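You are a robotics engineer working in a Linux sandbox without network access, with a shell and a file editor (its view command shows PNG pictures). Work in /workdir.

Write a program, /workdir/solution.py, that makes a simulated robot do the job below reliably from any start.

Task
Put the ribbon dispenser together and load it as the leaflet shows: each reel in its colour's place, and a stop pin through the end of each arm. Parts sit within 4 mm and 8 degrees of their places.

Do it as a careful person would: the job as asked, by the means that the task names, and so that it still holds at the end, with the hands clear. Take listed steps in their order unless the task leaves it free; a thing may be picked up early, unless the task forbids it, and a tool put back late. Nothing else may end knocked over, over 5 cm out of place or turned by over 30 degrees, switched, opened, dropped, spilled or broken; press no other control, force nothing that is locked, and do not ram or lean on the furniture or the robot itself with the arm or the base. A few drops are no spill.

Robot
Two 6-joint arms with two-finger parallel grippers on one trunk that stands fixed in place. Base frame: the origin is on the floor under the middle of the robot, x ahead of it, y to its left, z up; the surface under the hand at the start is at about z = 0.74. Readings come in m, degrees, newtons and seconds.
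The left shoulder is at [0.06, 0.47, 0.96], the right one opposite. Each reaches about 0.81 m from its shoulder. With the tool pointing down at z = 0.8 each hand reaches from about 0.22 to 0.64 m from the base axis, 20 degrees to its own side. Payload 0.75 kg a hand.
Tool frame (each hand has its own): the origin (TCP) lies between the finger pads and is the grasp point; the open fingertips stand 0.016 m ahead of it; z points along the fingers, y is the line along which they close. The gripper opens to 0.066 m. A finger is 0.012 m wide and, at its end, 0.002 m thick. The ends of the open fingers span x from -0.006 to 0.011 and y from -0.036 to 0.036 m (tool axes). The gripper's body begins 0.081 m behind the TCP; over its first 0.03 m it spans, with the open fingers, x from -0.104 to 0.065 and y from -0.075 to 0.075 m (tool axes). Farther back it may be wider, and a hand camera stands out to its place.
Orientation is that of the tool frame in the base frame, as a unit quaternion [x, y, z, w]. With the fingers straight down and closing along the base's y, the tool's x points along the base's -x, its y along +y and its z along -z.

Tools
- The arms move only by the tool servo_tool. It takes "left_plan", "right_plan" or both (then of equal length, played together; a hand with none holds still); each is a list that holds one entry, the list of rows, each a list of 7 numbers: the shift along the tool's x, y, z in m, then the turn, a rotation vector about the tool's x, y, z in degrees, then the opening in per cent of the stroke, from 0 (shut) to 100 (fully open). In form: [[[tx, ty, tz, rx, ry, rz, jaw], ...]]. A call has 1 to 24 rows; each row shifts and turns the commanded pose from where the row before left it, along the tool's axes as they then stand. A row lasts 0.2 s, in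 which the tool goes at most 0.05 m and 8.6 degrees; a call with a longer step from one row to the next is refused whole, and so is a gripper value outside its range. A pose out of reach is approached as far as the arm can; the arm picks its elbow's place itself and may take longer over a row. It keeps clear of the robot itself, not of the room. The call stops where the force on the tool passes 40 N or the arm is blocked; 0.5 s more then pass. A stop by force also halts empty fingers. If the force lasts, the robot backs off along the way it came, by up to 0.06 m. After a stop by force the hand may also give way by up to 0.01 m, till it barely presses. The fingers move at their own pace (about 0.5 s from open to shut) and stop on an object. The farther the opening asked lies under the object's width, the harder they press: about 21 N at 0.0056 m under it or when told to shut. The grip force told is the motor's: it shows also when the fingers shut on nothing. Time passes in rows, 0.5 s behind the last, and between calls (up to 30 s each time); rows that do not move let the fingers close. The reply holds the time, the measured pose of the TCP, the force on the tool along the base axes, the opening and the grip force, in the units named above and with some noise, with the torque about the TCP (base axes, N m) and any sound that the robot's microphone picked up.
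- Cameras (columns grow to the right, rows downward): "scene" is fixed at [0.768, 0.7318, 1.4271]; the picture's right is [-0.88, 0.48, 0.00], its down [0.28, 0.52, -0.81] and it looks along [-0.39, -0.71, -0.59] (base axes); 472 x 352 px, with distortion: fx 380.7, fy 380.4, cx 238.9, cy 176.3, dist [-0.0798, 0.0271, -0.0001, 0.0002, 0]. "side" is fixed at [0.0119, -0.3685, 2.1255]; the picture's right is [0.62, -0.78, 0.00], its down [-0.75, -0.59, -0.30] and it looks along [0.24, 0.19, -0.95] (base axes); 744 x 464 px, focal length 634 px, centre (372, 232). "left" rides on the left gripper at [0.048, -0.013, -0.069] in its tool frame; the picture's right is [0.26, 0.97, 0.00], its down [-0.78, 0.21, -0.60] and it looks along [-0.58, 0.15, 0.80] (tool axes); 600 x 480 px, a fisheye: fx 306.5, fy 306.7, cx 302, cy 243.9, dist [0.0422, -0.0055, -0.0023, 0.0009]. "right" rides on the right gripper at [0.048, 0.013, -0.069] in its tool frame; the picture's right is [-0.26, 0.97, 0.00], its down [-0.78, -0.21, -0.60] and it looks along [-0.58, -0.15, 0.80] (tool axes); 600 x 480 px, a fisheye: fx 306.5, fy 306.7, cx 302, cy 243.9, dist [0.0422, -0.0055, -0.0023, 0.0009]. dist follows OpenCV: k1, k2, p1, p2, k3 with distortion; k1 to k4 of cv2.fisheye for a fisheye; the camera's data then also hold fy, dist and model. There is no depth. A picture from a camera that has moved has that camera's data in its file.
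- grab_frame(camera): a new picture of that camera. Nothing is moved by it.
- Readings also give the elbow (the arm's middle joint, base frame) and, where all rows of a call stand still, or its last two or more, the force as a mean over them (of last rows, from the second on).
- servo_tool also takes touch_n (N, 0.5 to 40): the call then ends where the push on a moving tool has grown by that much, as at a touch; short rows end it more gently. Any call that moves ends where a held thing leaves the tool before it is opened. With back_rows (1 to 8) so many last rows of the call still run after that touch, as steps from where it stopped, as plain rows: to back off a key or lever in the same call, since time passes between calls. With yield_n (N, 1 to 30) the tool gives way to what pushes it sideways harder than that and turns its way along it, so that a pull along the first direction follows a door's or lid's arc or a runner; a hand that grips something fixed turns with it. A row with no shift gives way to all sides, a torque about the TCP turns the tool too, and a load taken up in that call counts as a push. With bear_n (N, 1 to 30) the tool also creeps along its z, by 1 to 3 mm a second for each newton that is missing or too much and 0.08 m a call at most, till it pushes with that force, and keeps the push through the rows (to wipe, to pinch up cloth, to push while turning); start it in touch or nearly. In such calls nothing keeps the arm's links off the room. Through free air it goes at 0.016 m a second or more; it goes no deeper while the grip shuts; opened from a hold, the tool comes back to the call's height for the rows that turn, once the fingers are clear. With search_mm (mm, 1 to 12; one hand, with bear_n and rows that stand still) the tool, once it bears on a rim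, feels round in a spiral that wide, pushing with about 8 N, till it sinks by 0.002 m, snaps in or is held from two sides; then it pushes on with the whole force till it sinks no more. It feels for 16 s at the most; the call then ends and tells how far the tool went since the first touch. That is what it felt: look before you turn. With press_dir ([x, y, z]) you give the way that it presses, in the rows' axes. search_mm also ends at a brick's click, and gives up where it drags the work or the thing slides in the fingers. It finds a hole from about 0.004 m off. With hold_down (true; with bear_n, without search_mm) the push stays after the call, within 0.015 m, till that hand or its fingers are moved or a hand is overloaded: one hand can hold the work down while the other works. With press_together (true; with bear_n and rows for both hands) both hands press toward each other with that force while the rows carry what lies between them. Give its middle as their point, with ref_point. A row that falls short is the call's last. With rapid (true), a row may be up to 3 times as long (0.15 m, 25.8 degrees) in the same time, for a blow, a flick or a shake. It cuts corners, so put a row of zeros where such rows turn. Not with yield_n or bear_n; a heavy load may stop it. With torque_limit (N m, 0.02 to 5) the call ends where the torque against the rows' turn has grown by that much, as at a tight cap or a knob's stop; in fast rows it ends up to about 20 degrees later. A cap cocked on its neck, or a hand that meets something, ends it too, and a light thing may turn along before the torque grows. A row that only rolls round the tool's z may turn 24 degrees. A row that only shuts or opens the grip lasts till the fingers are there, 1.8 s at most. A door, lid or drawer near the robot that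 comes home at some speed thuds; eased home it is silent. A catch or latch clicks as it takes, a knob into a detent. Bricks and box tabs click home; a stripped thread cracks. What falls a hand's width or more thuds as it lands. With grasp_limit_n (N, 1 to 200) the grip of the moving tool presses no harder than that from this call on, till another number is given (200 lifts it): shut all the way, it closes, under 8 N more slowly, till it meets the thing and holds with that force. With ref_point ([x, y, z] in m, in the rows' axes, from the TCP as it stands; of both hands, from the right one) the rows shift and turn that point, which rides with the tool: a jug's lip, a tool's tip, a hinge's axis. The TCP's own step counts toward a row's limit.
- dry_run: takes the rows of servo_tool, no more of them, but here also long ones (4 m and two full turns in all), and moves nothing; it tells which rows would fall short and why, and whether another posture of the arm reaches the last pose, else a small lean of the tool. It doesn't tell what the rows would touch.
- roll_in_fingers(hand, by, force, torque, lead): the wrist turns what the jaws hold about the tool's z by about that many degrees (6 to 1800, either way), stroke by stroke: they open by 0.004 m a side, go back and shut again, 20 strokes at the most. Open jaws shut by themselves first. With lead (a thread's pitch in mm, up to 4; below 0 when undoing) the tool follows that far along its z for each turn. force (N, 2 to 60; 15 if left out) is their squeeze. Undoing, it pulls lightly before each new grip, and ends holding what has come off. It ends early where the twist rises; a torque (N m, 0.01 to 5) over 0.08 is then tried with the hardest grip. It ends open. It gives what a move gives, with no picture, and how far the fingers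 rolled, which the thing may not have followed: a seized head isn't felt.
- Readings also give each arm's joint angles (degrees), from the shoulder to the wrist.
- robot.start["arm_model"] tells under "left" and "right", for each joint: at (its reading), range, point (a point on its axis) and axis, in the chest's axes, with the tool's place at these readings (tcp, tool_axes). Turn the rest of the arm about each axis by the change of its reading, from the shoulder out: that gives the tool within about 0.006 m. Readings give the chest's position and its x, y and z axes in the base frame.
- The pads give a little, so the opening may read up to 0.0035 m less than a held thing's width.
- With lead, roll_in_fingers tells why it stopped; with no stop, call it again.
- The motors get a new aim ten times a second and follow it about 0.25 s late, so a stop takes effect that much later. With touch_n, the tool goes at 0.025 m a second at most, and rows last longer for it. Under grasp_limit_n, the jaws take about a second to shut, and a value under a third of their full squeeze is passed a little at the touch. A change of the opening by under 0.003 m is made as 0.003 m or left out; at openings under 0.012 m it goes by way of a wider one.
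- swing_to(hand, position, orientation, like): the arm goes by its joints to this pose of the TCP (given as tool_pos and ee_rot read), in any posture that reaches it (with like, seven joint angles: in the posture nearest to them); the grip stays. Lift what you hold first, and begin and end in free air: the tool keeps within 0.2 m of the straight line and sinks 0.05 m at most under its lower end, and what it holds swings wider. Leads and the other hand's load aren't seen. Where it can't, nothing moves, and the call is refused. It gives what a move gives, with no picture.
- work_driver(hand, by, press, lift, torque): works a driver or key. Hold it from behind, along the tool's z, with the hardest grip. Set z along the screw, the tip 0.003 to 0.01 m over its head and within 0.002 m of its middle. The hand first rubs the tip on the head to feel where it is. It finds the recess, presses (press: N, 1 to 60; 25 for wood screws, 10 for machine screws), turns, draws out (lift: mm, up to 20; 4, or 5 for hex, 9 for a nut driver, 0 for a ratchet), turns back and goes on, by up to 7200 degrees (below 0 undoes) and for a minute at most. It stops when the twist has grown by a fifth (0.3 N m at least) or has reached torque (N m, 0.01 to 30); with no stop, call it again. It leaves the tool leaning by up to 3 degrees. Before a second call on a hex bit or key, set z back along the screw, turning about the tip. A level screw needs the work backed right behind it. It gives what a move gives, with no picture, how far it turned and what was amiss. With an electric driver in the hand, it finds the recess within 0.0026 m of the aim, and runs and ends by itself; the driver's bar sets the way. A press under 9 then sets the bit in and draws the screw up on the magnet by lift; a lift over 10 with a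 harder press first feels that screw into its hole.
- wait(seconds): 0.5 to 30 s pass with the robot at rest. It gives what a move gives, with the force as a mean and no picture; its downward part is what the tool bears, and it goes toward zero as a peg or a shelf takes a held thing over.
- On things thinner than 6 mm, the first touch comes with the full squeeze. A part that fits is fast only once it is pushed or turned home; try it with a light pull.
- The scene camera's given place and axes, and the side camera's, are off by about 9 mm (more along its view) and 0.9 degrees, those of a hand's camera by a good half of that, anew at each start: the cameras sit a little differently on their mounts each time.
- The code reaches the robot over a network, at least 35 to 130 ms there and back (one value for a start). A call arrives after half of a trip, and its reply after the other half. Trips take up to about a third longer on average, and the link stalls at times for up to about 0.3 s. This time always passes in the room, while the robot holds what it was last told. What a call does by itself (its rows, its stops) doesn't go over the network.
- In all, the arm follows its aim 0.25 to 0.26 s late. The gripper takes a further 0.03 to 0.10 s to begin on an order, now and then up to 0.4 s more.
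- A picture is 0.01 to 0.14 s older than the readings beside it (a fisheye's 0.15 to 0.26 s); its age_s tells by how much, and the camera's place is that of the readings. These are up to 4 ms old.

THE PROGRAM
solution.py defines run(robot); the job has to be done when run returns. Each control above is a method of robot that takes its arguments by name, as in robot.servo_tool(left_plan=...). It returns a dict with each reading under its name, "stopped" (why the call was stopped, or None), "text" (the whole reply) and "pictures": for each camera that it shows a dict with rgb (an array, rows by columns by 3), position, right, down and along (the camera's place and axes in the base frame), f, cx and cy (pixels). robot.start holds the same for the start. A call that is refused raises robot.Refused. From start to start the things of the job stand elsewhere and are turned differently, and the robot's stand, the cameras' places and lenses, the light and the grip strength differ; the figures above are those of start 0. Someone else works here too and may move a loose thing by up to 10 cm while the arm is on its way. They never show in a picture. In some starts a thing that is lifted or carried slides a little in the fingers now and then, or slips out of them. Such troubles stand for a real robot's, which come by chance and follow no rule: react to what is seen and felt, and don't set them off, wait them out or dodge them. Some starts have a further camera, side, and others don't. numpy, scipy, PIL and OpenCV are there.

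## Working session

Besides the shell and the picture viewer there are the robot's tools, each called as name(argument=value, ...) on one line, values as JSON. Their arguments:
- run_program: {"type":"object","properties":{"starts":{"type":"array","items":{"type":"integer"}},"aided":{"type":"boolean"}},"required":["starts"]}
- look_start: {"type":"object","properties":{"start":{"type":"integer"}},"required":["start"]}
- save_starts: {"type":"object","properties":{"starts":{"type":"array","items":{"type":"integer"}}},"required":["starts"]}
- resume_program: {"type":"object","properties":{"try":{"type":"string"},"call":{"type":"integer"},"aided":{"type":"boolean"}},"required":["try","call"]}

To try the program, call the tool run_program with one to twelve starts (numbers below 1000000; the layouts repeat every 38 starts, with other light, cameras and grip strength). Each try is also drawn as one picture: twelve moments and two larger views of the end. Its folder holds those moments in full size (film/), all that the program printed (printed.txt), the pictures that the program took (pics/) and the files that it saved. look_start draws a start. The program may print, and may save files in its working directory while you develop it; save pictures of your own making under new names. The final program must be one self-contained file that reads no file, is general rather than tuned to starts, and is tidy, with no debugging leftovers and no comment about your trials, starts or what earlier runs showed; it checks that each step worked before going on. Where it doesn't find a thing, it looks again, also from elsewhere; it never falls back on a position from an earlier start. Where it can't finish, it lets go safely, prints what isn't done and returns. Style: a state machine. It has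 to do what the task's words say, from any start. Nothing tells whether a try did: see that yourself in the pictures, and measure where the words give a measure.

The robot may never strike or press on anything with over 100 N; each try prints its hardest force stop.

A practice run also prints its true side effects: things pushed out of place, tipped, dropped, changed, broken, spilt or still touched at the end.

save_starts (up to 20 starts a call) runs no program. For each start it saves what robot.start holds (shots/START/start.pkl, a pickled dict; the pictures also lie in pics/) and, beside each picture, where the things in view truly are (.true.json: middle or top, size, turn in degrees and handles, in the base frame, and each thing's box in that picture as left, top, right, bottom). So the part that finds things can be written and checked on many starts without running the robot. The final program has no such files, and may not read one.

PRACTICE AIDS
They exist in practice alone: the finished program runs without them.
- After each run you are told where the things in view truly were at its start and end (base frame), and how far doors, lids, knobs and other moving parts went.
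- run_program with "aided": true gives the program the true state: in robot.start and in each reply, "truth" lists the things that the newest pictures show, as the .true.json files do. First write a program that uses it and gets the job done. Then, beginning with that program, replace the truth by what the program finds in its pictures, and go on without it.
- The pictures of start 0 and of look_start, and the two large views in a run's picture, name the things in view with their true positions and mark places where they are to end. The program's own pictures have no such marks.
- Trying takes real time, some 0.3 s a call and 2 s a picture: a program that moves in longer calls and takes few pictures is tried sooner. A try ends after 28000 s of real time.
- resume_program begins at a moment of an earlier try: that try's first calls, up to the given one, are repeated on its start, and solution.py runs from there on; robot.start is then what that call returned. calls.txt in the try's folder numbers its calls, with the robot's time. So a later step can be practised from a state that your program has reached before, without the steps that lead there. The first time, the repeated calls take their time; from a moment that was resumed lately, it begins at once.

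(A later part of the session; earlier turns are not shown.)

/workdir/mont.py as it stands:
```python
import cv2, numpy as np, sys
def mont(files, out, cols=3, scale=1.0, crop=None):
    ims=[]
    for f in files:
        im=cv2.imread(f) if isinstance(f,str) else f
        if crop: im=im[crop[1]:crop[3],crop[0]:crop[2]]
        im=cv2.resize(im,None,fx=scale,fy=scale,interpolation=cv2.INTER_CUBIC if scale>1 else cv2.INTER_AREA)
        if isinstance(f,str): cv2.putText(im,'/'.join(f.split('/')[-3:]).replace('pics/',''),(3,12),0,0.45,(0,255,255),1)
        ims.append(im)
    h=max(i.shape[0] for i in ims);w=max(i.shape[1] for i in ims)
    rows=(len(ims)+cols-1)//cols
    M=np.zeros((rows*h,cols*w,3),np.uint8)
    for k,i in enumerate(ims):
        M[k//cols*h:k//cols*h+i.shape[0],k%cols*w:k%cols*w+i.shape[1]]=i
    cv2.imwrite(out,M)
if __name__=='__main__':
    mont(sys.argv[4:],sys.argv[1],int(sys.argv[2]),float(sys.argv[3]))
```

View /workdir/v/a.png

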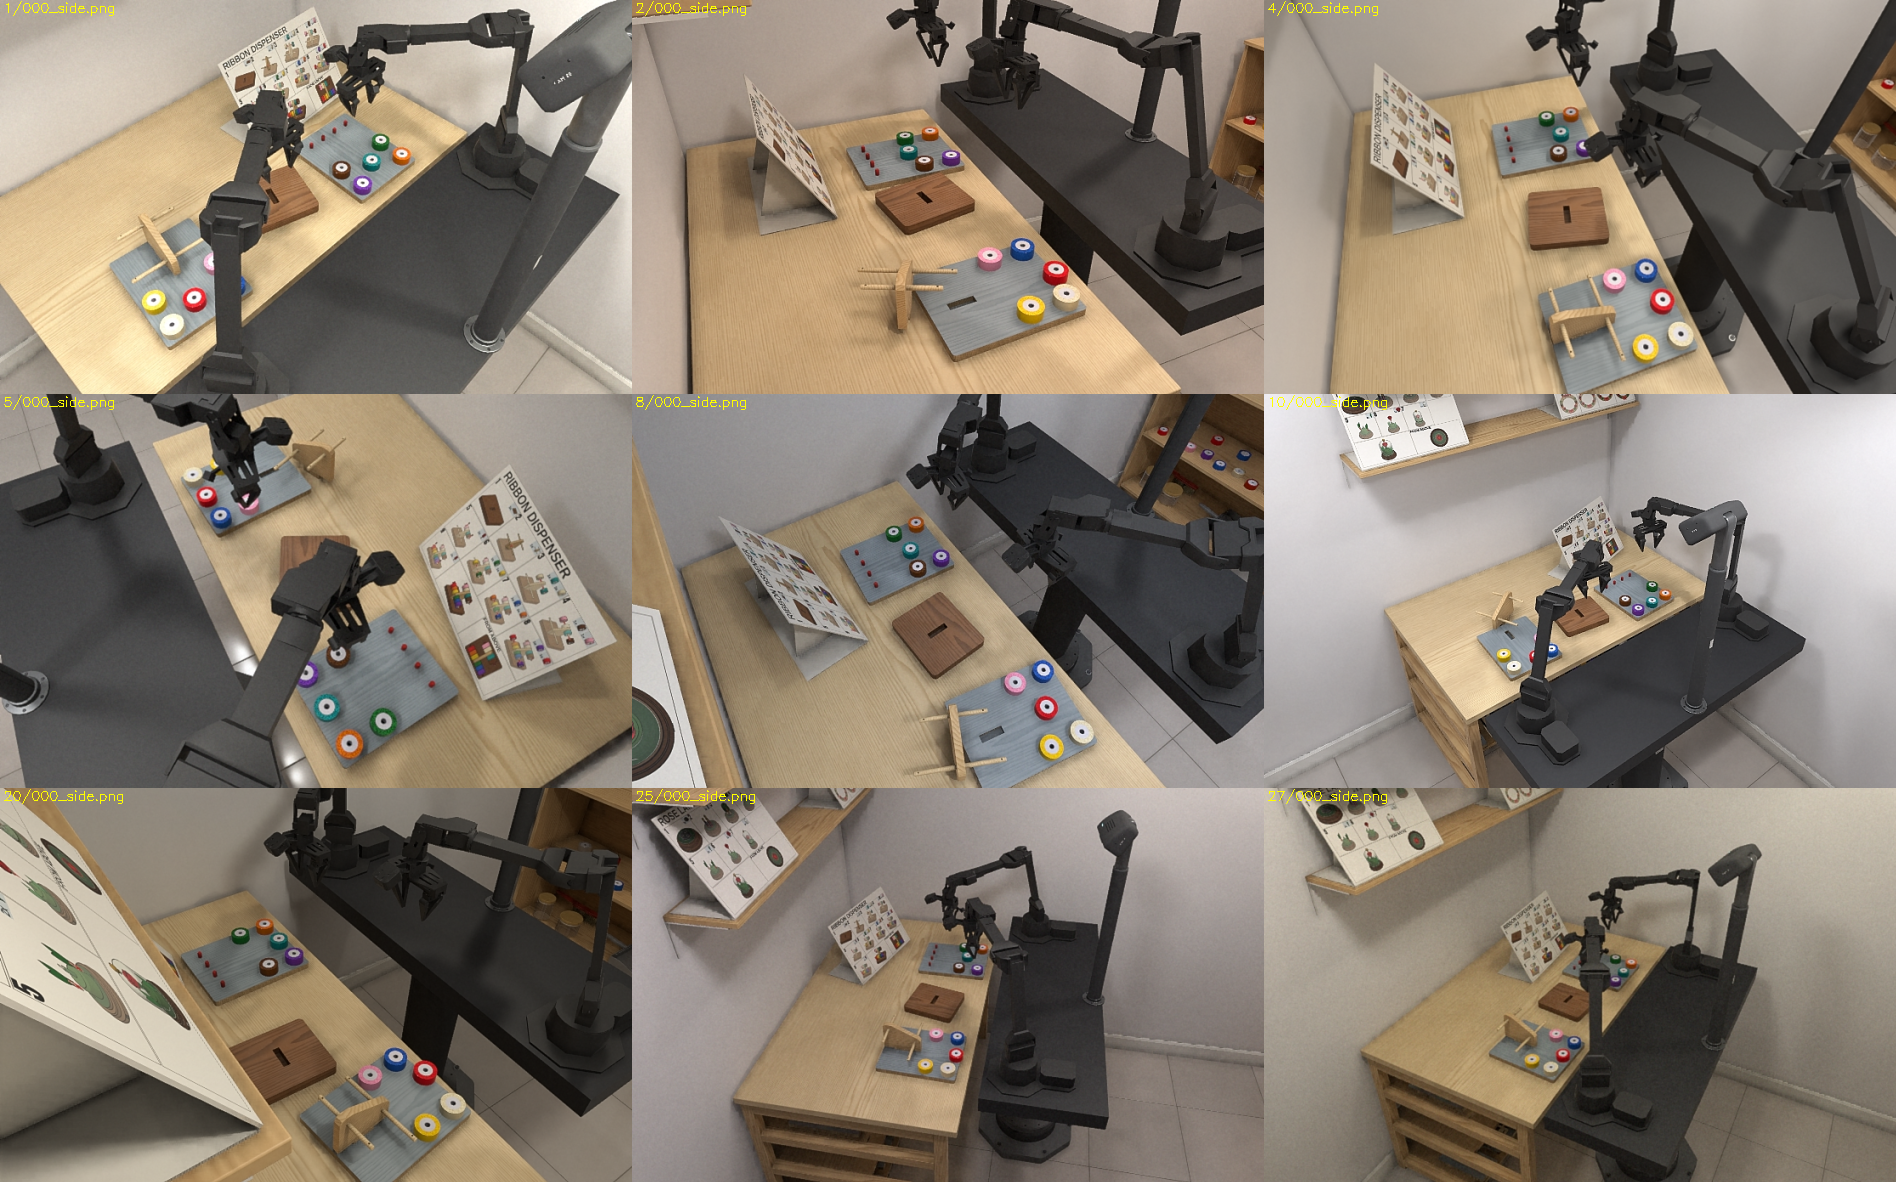

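View /workdir/v/b.png

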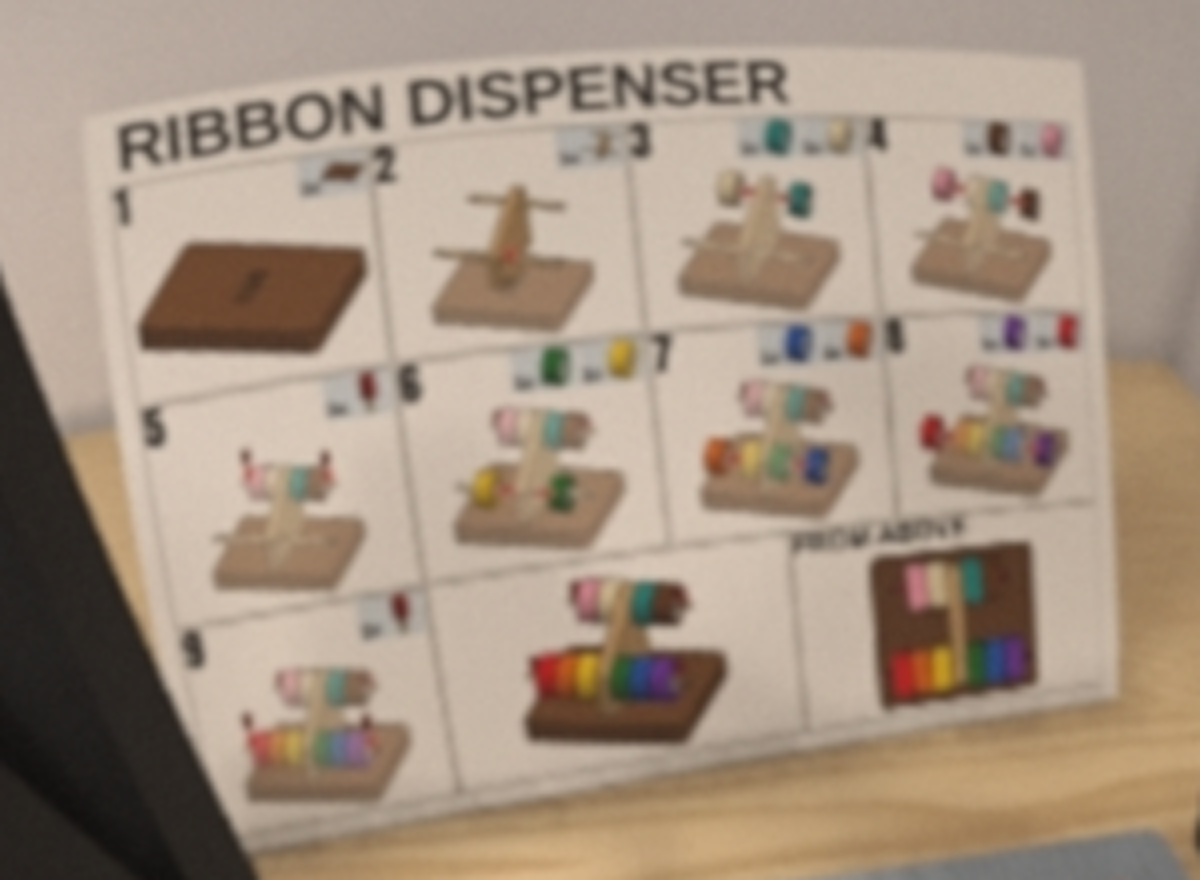

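```bash
cd /workdir; python3 - <<'E'
import cv2,numpy as np
from mont import mont
ims=[]
for i in range(38):
    im=cv2.imread(f'shots/{i}/pics/000_right.png')[::-1,::-1][0:300,60:460].copy()
    cv2.putText(im,str(i),(3,22),0,0.8,(0,255,255),2)
    ims.append(im)
mont(ims[:20],'v/a.png',5,1.0)
mont(ims[20:],'v/b.png',5,1.0)
E
```

```text
(no output)
```

View /workdir/v/a.png

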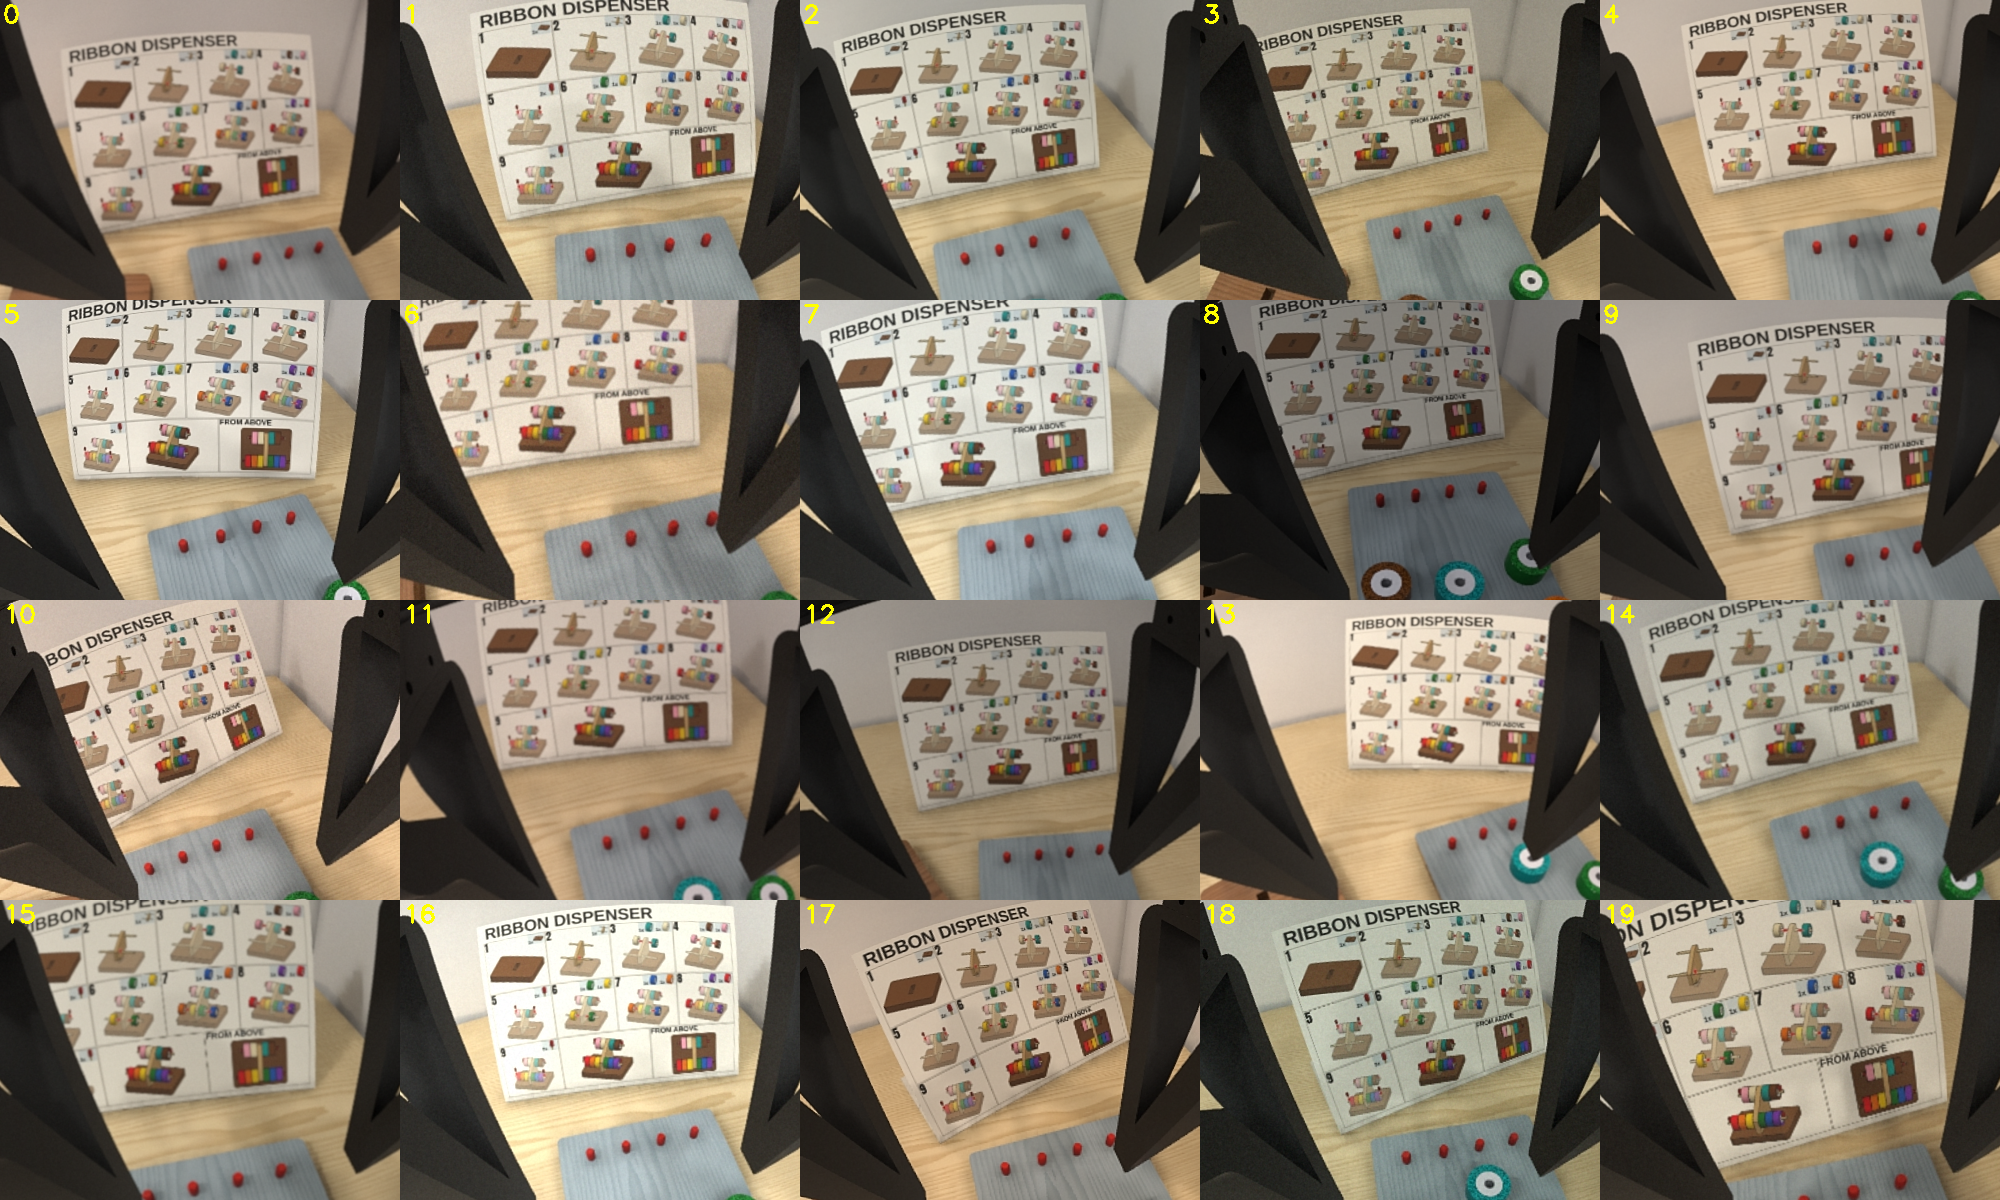

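look_start(start=2)

```text
time: 0.0
left_tool_pos: [0.2755, 0.0895, 1.0676]
left_ee_rot: [0.002, 1.0, 0.01, -0.005]
left_contact_force: [0.1, -0.4, -0.7]
left_ft_torque: [-0.01, 0.01, 0.01]
left_gripper_width: 0.066
left_gripper_force: 0.1
left_joint angles: [60.5, 16.9, 0.0, 65.9, 0.0, 98.5, 60.2]
left_elbow: [0.131, 0.344, 1.23]
right_tool_pos: [0.3384, -0.2454, 1.0622]
right_ee_rot: [-0.001, 1.0, -0.006, -0.008]
right_contact_force: [0.2, -0.6, 0.1]
right_ft_torque: [-0.03, 0.01, -0.01]
right_gripper_width: 0.066
right_gripper_force: 0.0
right_joint angles: [38.9, 0.4, 0.0, 89.2, 0.0, 91.6, 38.7]
right_elbow: [0.1081, -0.431, 1.26]
chest position: [-0.0001, 0.0002, 0.9602]
chest axes: [[1.0, 0.0004, 0.0], [-0.0004, 1.0, 0.0], [0.0, 0.0, 1.0]]
pictures: runs/003_start2/pics/000_scene.png, runs/003_start2/pics/000_right.png, runs/003_start2/pics/000_left.png, runs/003_start2/pics/000_side.png
```

```bash
cd /workdir; python3 - <<'E'
import cv2,numpy as np
from mont import mont
im=cv2.imread(f'shots/19/pics/000_right.png')[::-1,::-1][0:270,60:440].copy()
cv2.imwrite('v/a.png',cv2.resize(im,None,fx=4,fy=4,interpolation=cv2.INTER_CUBIC))
mont([f'shots/{i}/pics/000_left.png' for i in (1,2,3,4,5,7)],'v/b.png',3,1.0)
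E
```

```text
(no output)
```

View /workdir/v/a.png

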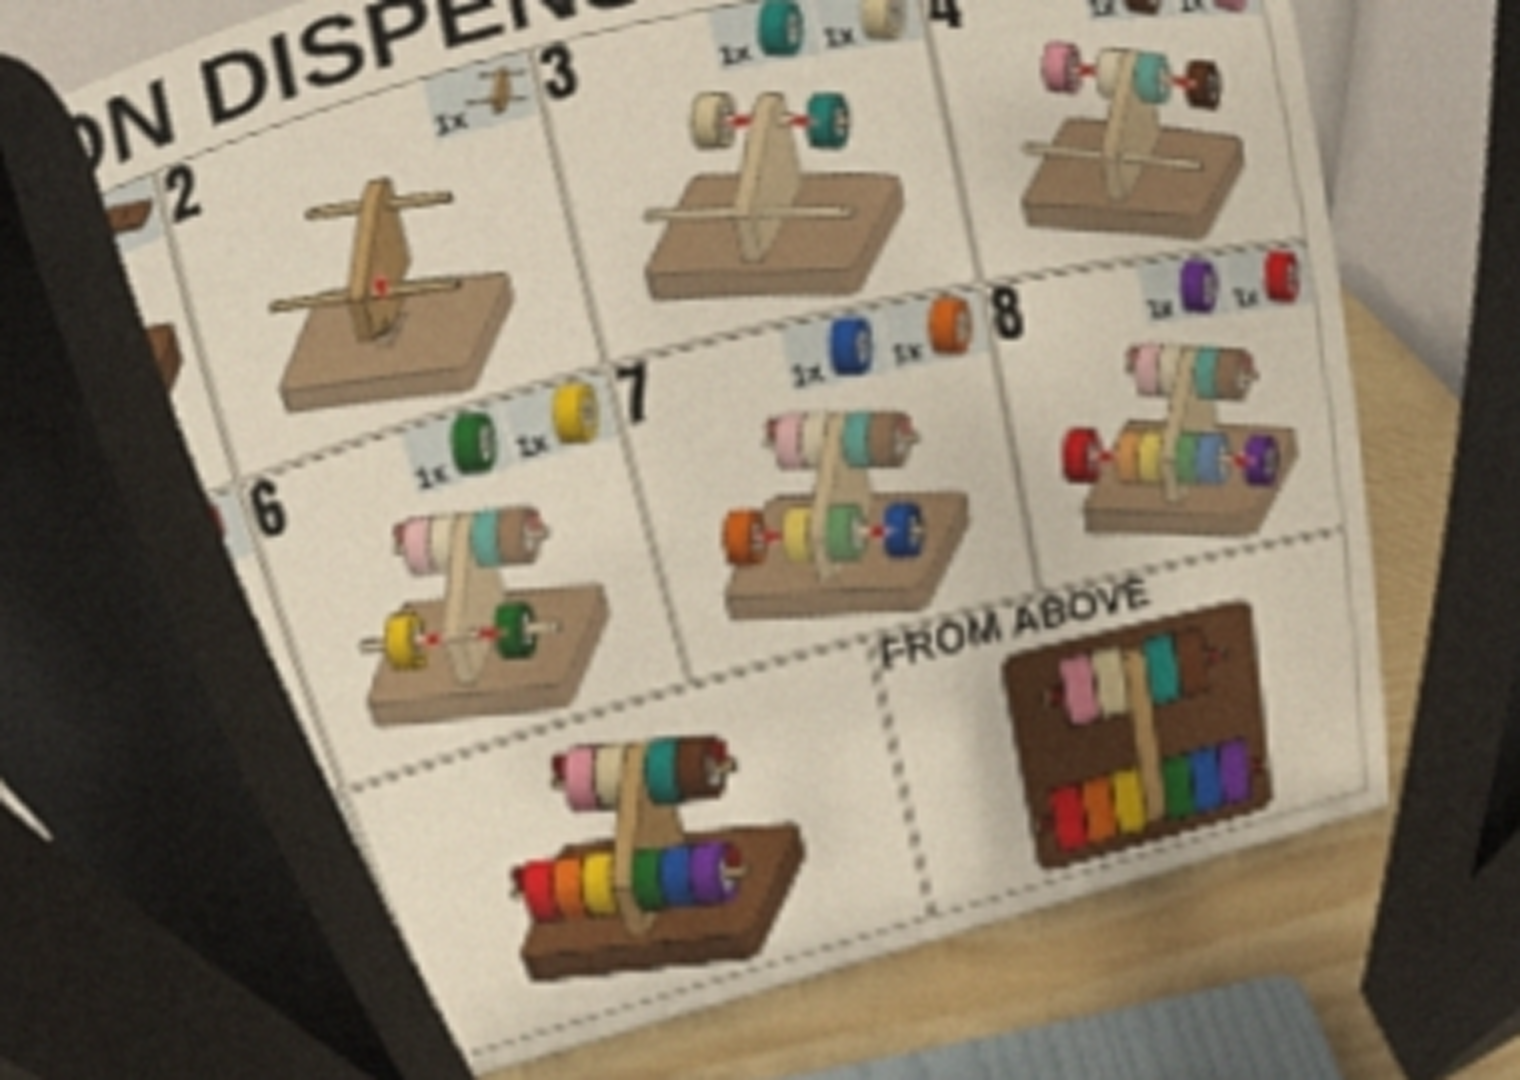

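View /workdir/v/b.png

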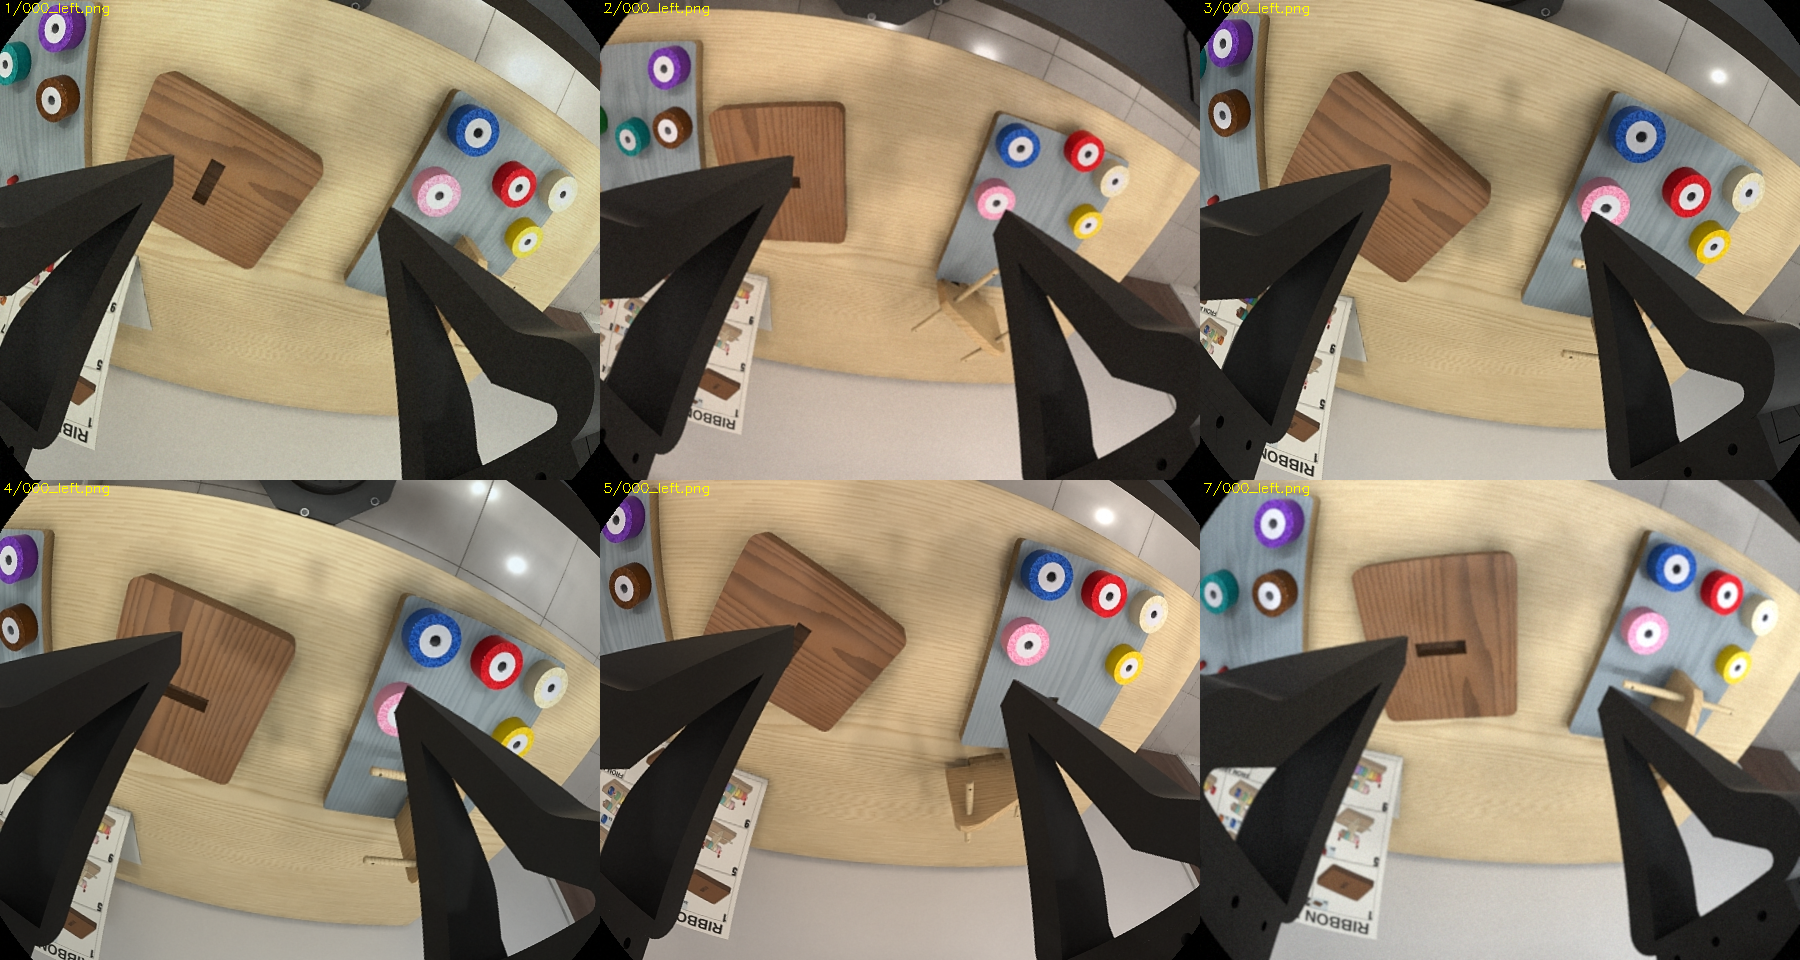

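View /workdir/runs/003_start2/pics/000_side.png

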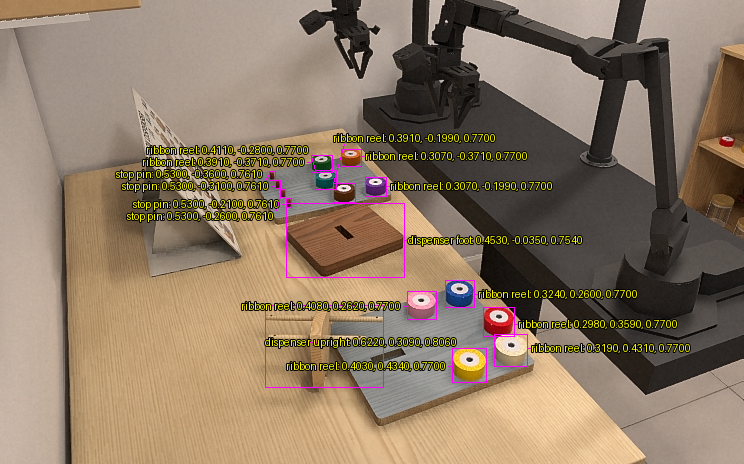

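```bash
cd /workdir
cat > base.py <<'E'
import numpy as np, cv2, time, os, pickle
from scipy.spatial.transform import Rotation as Rot
def pose(r,h):
    T=np.eye(4); T[:3,:3]=Rot.from_quat(r[h+'_ee_rot']).as_matrix(); T[:3,3]=r[h+'_tool_pos']; return T
def mk(p,z,y):
    z=np.array(z,float); z/=np.linalg.norm(z); y=np.array(y,float); y-=z*(y@z); y/=np.linalg.norm(y)
    T=np.eye(4); T[:3,:3]=np.c_[np.cross(y,z),y,z]; T[:3,3]=p; return T
def rows(A,B,jaw,step=0.04,rs=8.0):
    d=B[:3,3]-A[:3,3]; rv=Rot.from_matrix(A[:3,:3].T@B[:3,:3]).as_rotvec()
    n=int(max(1,np.ceil(np.linalg.norm(d)/step),np.ceil(np.degrees(np.linalg.norm(rv))/rs)))
    out=[];R=A[:3,:3]
    for i in range(n):
        out.append([*map(float,R.T@d/n),*map(float,np.degrees(rv)/n),jaw]); R=R@Rot.from_rotvec(rv/n).as_matrix()
    return out
def err(A,B):
    return np.round((B[:3,3]-A[:3,3])*1000,1), np.round(np.degrees(Rot.from_matrix(B[:3,:3]@A[:3,:3].T).as_rotvec()),1)
E
cat base.py > solution.py; cat >> solution.py <<'E'
def run(robot):
    print(os.getcwd(), os.listdir('.'), os.path.exists('/workdir/base.py'), os.cpu_count())
    r=robot.start
    print(r['truth'][:2])
    log=[]
    cmd={h:pose(r,h) for h in ('left','right')}
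    def go(h,T,jaw=100,**k):
        rs=rows(cmd[h],T,jaw)
        for i in range(0,len(rs),24):
            t=time.time()
            r=robot.servo_tool(**{h+'_plan':[rs[i:i+24]]},**k)
        cmd[h]=T
        print(h,len(rs),'t',r['time'],'real %.2f'%(time.time()-t),'err',*err(T,pose(r,h)),r['stopped'],r[h+'_contact_force'],list(r['pictures']),r[h+'_joint angles'])
        return r
    def pic(c):
        t=time.time(); r=robot.grab_frame(camera=c); print('pic real %.2f'%(time.time()-t),list(r)); log.append(r); return r
    r=go('left',mk([0.45,0.34,1.0],[0,0,-1],[0,1,0])); print(r['text'])
    print(pic('left')['text'])
    for i in range(4):
        r=robot.servo_tool(left_plan=[[[0,0,0,0,0,0,100]]]); print('still',r['time'],*err(cmd['left'],pose(r,'left')))
    for d in ([0.001,0,0],)*5+([-0.001,0,0],)*6+([0,0,0.001],)*5+([0,0,-0.001],)*6+([0,0.001,0],)*4+([0,-0.001,0],)*5:
        T=cmd['left'].copy(); T[:3,3]+=d; go('left',T)
    go('left',mk([0.45,0.34,0.93],[0.5,0,-0.8],[0,1,0])); pic('left')
    go('left',mk([0.53,0.34,0.92],[0.57,0,-0.8],[0,1,0])); pic('left')
    go('left',mk([0.49,0.2,0.95],[0,0,-1],[0,1,0])); pic('left')
    go('left',mk([0.49,0.19,0.86],[0,0.1,-1],[-1,0,0])); pic('left')
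    go('left',mk([0.47,0.21,0.84],[0,0.6,-1],[-1,0,0])); pic('left')
    go('left',mk([0.40,0.15,0.95],[0,0,-1],[0,1,0])); pic('left')
    go('left',mk([0.445,0.02,0.81],[0.4,-0.4,-0.8],[1,1,0])); pic('left')
    go('left',mk([0.35,0.2,0.95],[0,0,-1],[0,1,0]))
    go('left',mk([0.30,0.245,0.82],[0.5,0,-0.8],[0,1,0])); pic('left')
    go('right',mk([0.49,-0.25,0.9],[0,0,-1],[0,1,0])); pic('right')
    go('right',mk([0.51,-0.25,0.81],[0,0,-1],[0,1,0])); pic('right')
    go('right',mk([0.51,-0.25,0.81],[0,0,-1],[0,1,0]),0); pic('right')
    print(robot.dry_run(right_plan=[[[0,0,-0.1,0,0,0,0],[-0.3,0,0,0,0,0,0]]])['text'])
    pickle.dump(log,open('log.pkl','wb'))
E
```

```text
(no output)
```

run_program(starts=[0], aided=true)

```text
start 0: the program ran to its end; ended at 52 s after 61 calls; force stops 0; side effects: none; picture: runs/004_start0/film.png
truly, at the start (base frame, m): dispenser foot middle [0.445, 0.018, 0.754], turned 83.0 degrees; dispenser upright middle [0.49, 0.341, 0.81], turned -87.0 degrees; ribbon reel middle [0.376, 0.421, 0.77], turned -87.0 degrees; ribbon reel middle [0.302, -0.364, 0.77], turned -89.0 degrees; ribbon reel middle [0.281, 0.34, 0.77], turned -27.0 degrees; ribbon reel middle [0.386, -0.362, 0.77], turned -89.0 degrees; ribbon reel middle [0.301, 0.245, 0.77], turned -87.0 degrees; ribbon reel middle [0.297, -0.192, 0.77], turned -89.0 degrees; ribbon reel middle [0.292, 0.417, 0.77], turned -87.0 degrees; ribbon reel middle [0.385, 0.249, 0.77], turned -87.0 degrees; ribbon reel middle [0.342, -0.278, 0.77], turned -95.0 degrees; ribbon reel middle [0.381, -0.19, 0.77], turned -89.0 degrees; stop pin middle [0.52, -0.197, 0.761], turned -89.0 degrees; stop pin middle [0.522, -0.247, 0.761], turned -89.0 degrees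; stop pin middle [0.523, -0.297, 0.761], turned -89.0 degrees; stop pin middle [0.524, -0.347, 0.761], turned -89.0 degrees
truly, at the end (base frame, m): dispenser foot middle [0.445, 0.018, 0.754], turned 83.0 degrees; dispenser upright middle [0.49, 0.341, 0.81], turned -87.0 degrees; ribbon reel middle [0.376, 0.421, 0.77], turned -87.0 degrees; ribbon reel middle [0.302, -0.364, 0.77], turned -89.0 degrees; ribbon reel middle [0.281, 0.34, 0.77], turned -27.0 degrees; ribbon reel middle [0.386, -0.362, 0.77], turned -89.0 degrees; ribbon reel middle [0.301, 0.245, 0.77], turned -87.0 degrees; ribbon reel middle [0.297, -0.192, 0.77], turned -89.0 degrees; ribbon reel middle [0.292, 0.417, 0.77], turned -87.0 degrees; ribbon reel middle [0.385, 0.249, 0.77], turned -87.0 degrees; ribbon reel middle [0.342, -0.278, 0.77], turned -95.0 degrees; ribbon reel middle [0.381, -0.19, 0.77], turned -89.0 degrees; stop pin middle [0.52, -0.197, 0.761], turned -89.0 degrees; stop pin middle [0.522, -0.247, 0.761], turned -89.0 degrees; stop pin middle [0.523, -0.297, 0.761], turned -89.0 degrees; stop pin middle [0.524, -0.347, 0.761], turned -89.0 degrees
1  1.6 -4.5] [-0.5  0.9  0. ] None [2.7, -0.3, -0.2] [] [18.0, 11.2, 0.0, 88.1, 0.7, 81.5, 17.9]
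left 5 t 31.0 real 0.36 err [ 0.6  1.  -2.6] [-0.4  0.8  0.5] None [4.3, -0.9, -0.8] [] [24.2, 0.4, 0.0, 122.1, -24.2, 30.9, 42.7]
pic real 0.68 ['stopped', 'text', 'taken', 'truth', 'pictures']
left 3 t 32.2 real 0.34 err [-4.8 -2.7 -0.5] [-0.8  0.6 -0. ] None [-3.9, 1.3, 0.6] [] [20.4, 11.8, 0.0, 110.0, -24.4, 27.0, 39.4]
pic real 0.60 ['stopped', 'text', 'taken', 'truth', 'pictures']
left 5 t 33.9 real 0.42 err [-1.   2.4 -1. ] [-0.3  0.2 -0.5] None [-6.1, 3.9, -0.5] [] [31.8, 31.6, 0.0, 65.3, 0.4, 83.2, 31.3]
pic real 0.56 ['stopped', 'text', 'taken', 'truth', 'pictures']
left 12 t 37.0 real 0.65 err [0.4 1.5 1.2] [-0.5  0.3 -0.2] None [-4.5, 4.7, -0.1] [] [34.5, 39.9, 0.0, 67.8, -4.2, 75.5, 125.3]
pic real 0.60 ['stopped', 'text', 'taken', 'truth', 'pictures']
left 4 t 38.4 real 0.33 err [-0.5 -0.2  0.1] [-1.   0.5  0.1] None [-6.8, 5.4, 0.4] [] [41.2, 48.5, 0.0, 61.1, -21.7, 91.4, 134.8]
pic real 0.72 ['stopped', 'text', 'taken', 'truth', 'pictures']
left 12 t 41.5 real 0.65 err [-4.1 -0.8 -9.9] [0.7 0.7 0.2] None [0.8, -1.6, -2.9] [] [43.7, 24.0, 0.0, 79.5, 0.0, 77.5, 43.9]
pic real 0.59 ['stopped', 'text', 'taken', 'truth', 'pictures']
left 8 t 43.8 real 0.53 err [0.2 3.9 2.5] [0.2 0.4 0.9] None [-3.0, 4.4, 1.2] [] [50.4, 39.0, 0.0, 87.5, -10.5, 19.1, 15.2]
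pic real 0.62 ['stopped', 'text', 'taken', 'truth', 'pictures']
left 8 t 46.0 real 0.53 err [ 0.1 -3.4 -5.3] [ 0.1  0.2 -0.6] None [2.7, -2.5, -0.2] [] [43.3, 11.1, 0.0, 98.1, 0.1, 71.1, 42.6]
left 5 t 47.6 real 0.39 err [ 2.4 -2.9  5.7] [-1.  -0.3  0.9] None [1.1, -0.7, 0.8] [] [59.1, 8.5, 0.0, 139.1, -64.8, 30.2, 117.1]
pic real 0.58 ['stopped', 'text', 'taken', 'truth', 'pictures']
right 7 t 49.7 real 0.52 err [-4.3  2.   1.1] [ 0.2  0.7 -0.3] None [-6.5, -3.3, -0.6] [] [27.3, 28.8, 0.0, 79.3, 0.6, 72.4, 27.5]
pic real 0.63 ['stopped', 'text', 'taken', 'truth', 'pictures']
right 3 t 50.9 real 0.31 err [-2.7  1.7  1.2] [ 0.2  0.7 -0.2] None [-6.0, -1.3, 1.1] [] [26.2, 39.6, 0.0, 78.7, 0.6, 62.3, 26.0]
pic real 0.52 ['stopped', 'text', 'taken', 'truth', 'pictures']
right 1 t 52.2 real 0.31 err [-1.4  1.9  1.2] [0.5 0.5 0.1] None [-5.7, -3.1, 0.7] [] [26.1, 39.6, 0.0, 78.7, 0.7, 62.0, 25.6]
pic real 0.60 ['stopped', 'text', 'taken', 'truth', 'pictures']
right hand would fall short: row 2 (row 2: the arm is stretched; short by 0.208 m and 0.0 degrees; no clear posture reaches the last pose from here)
```

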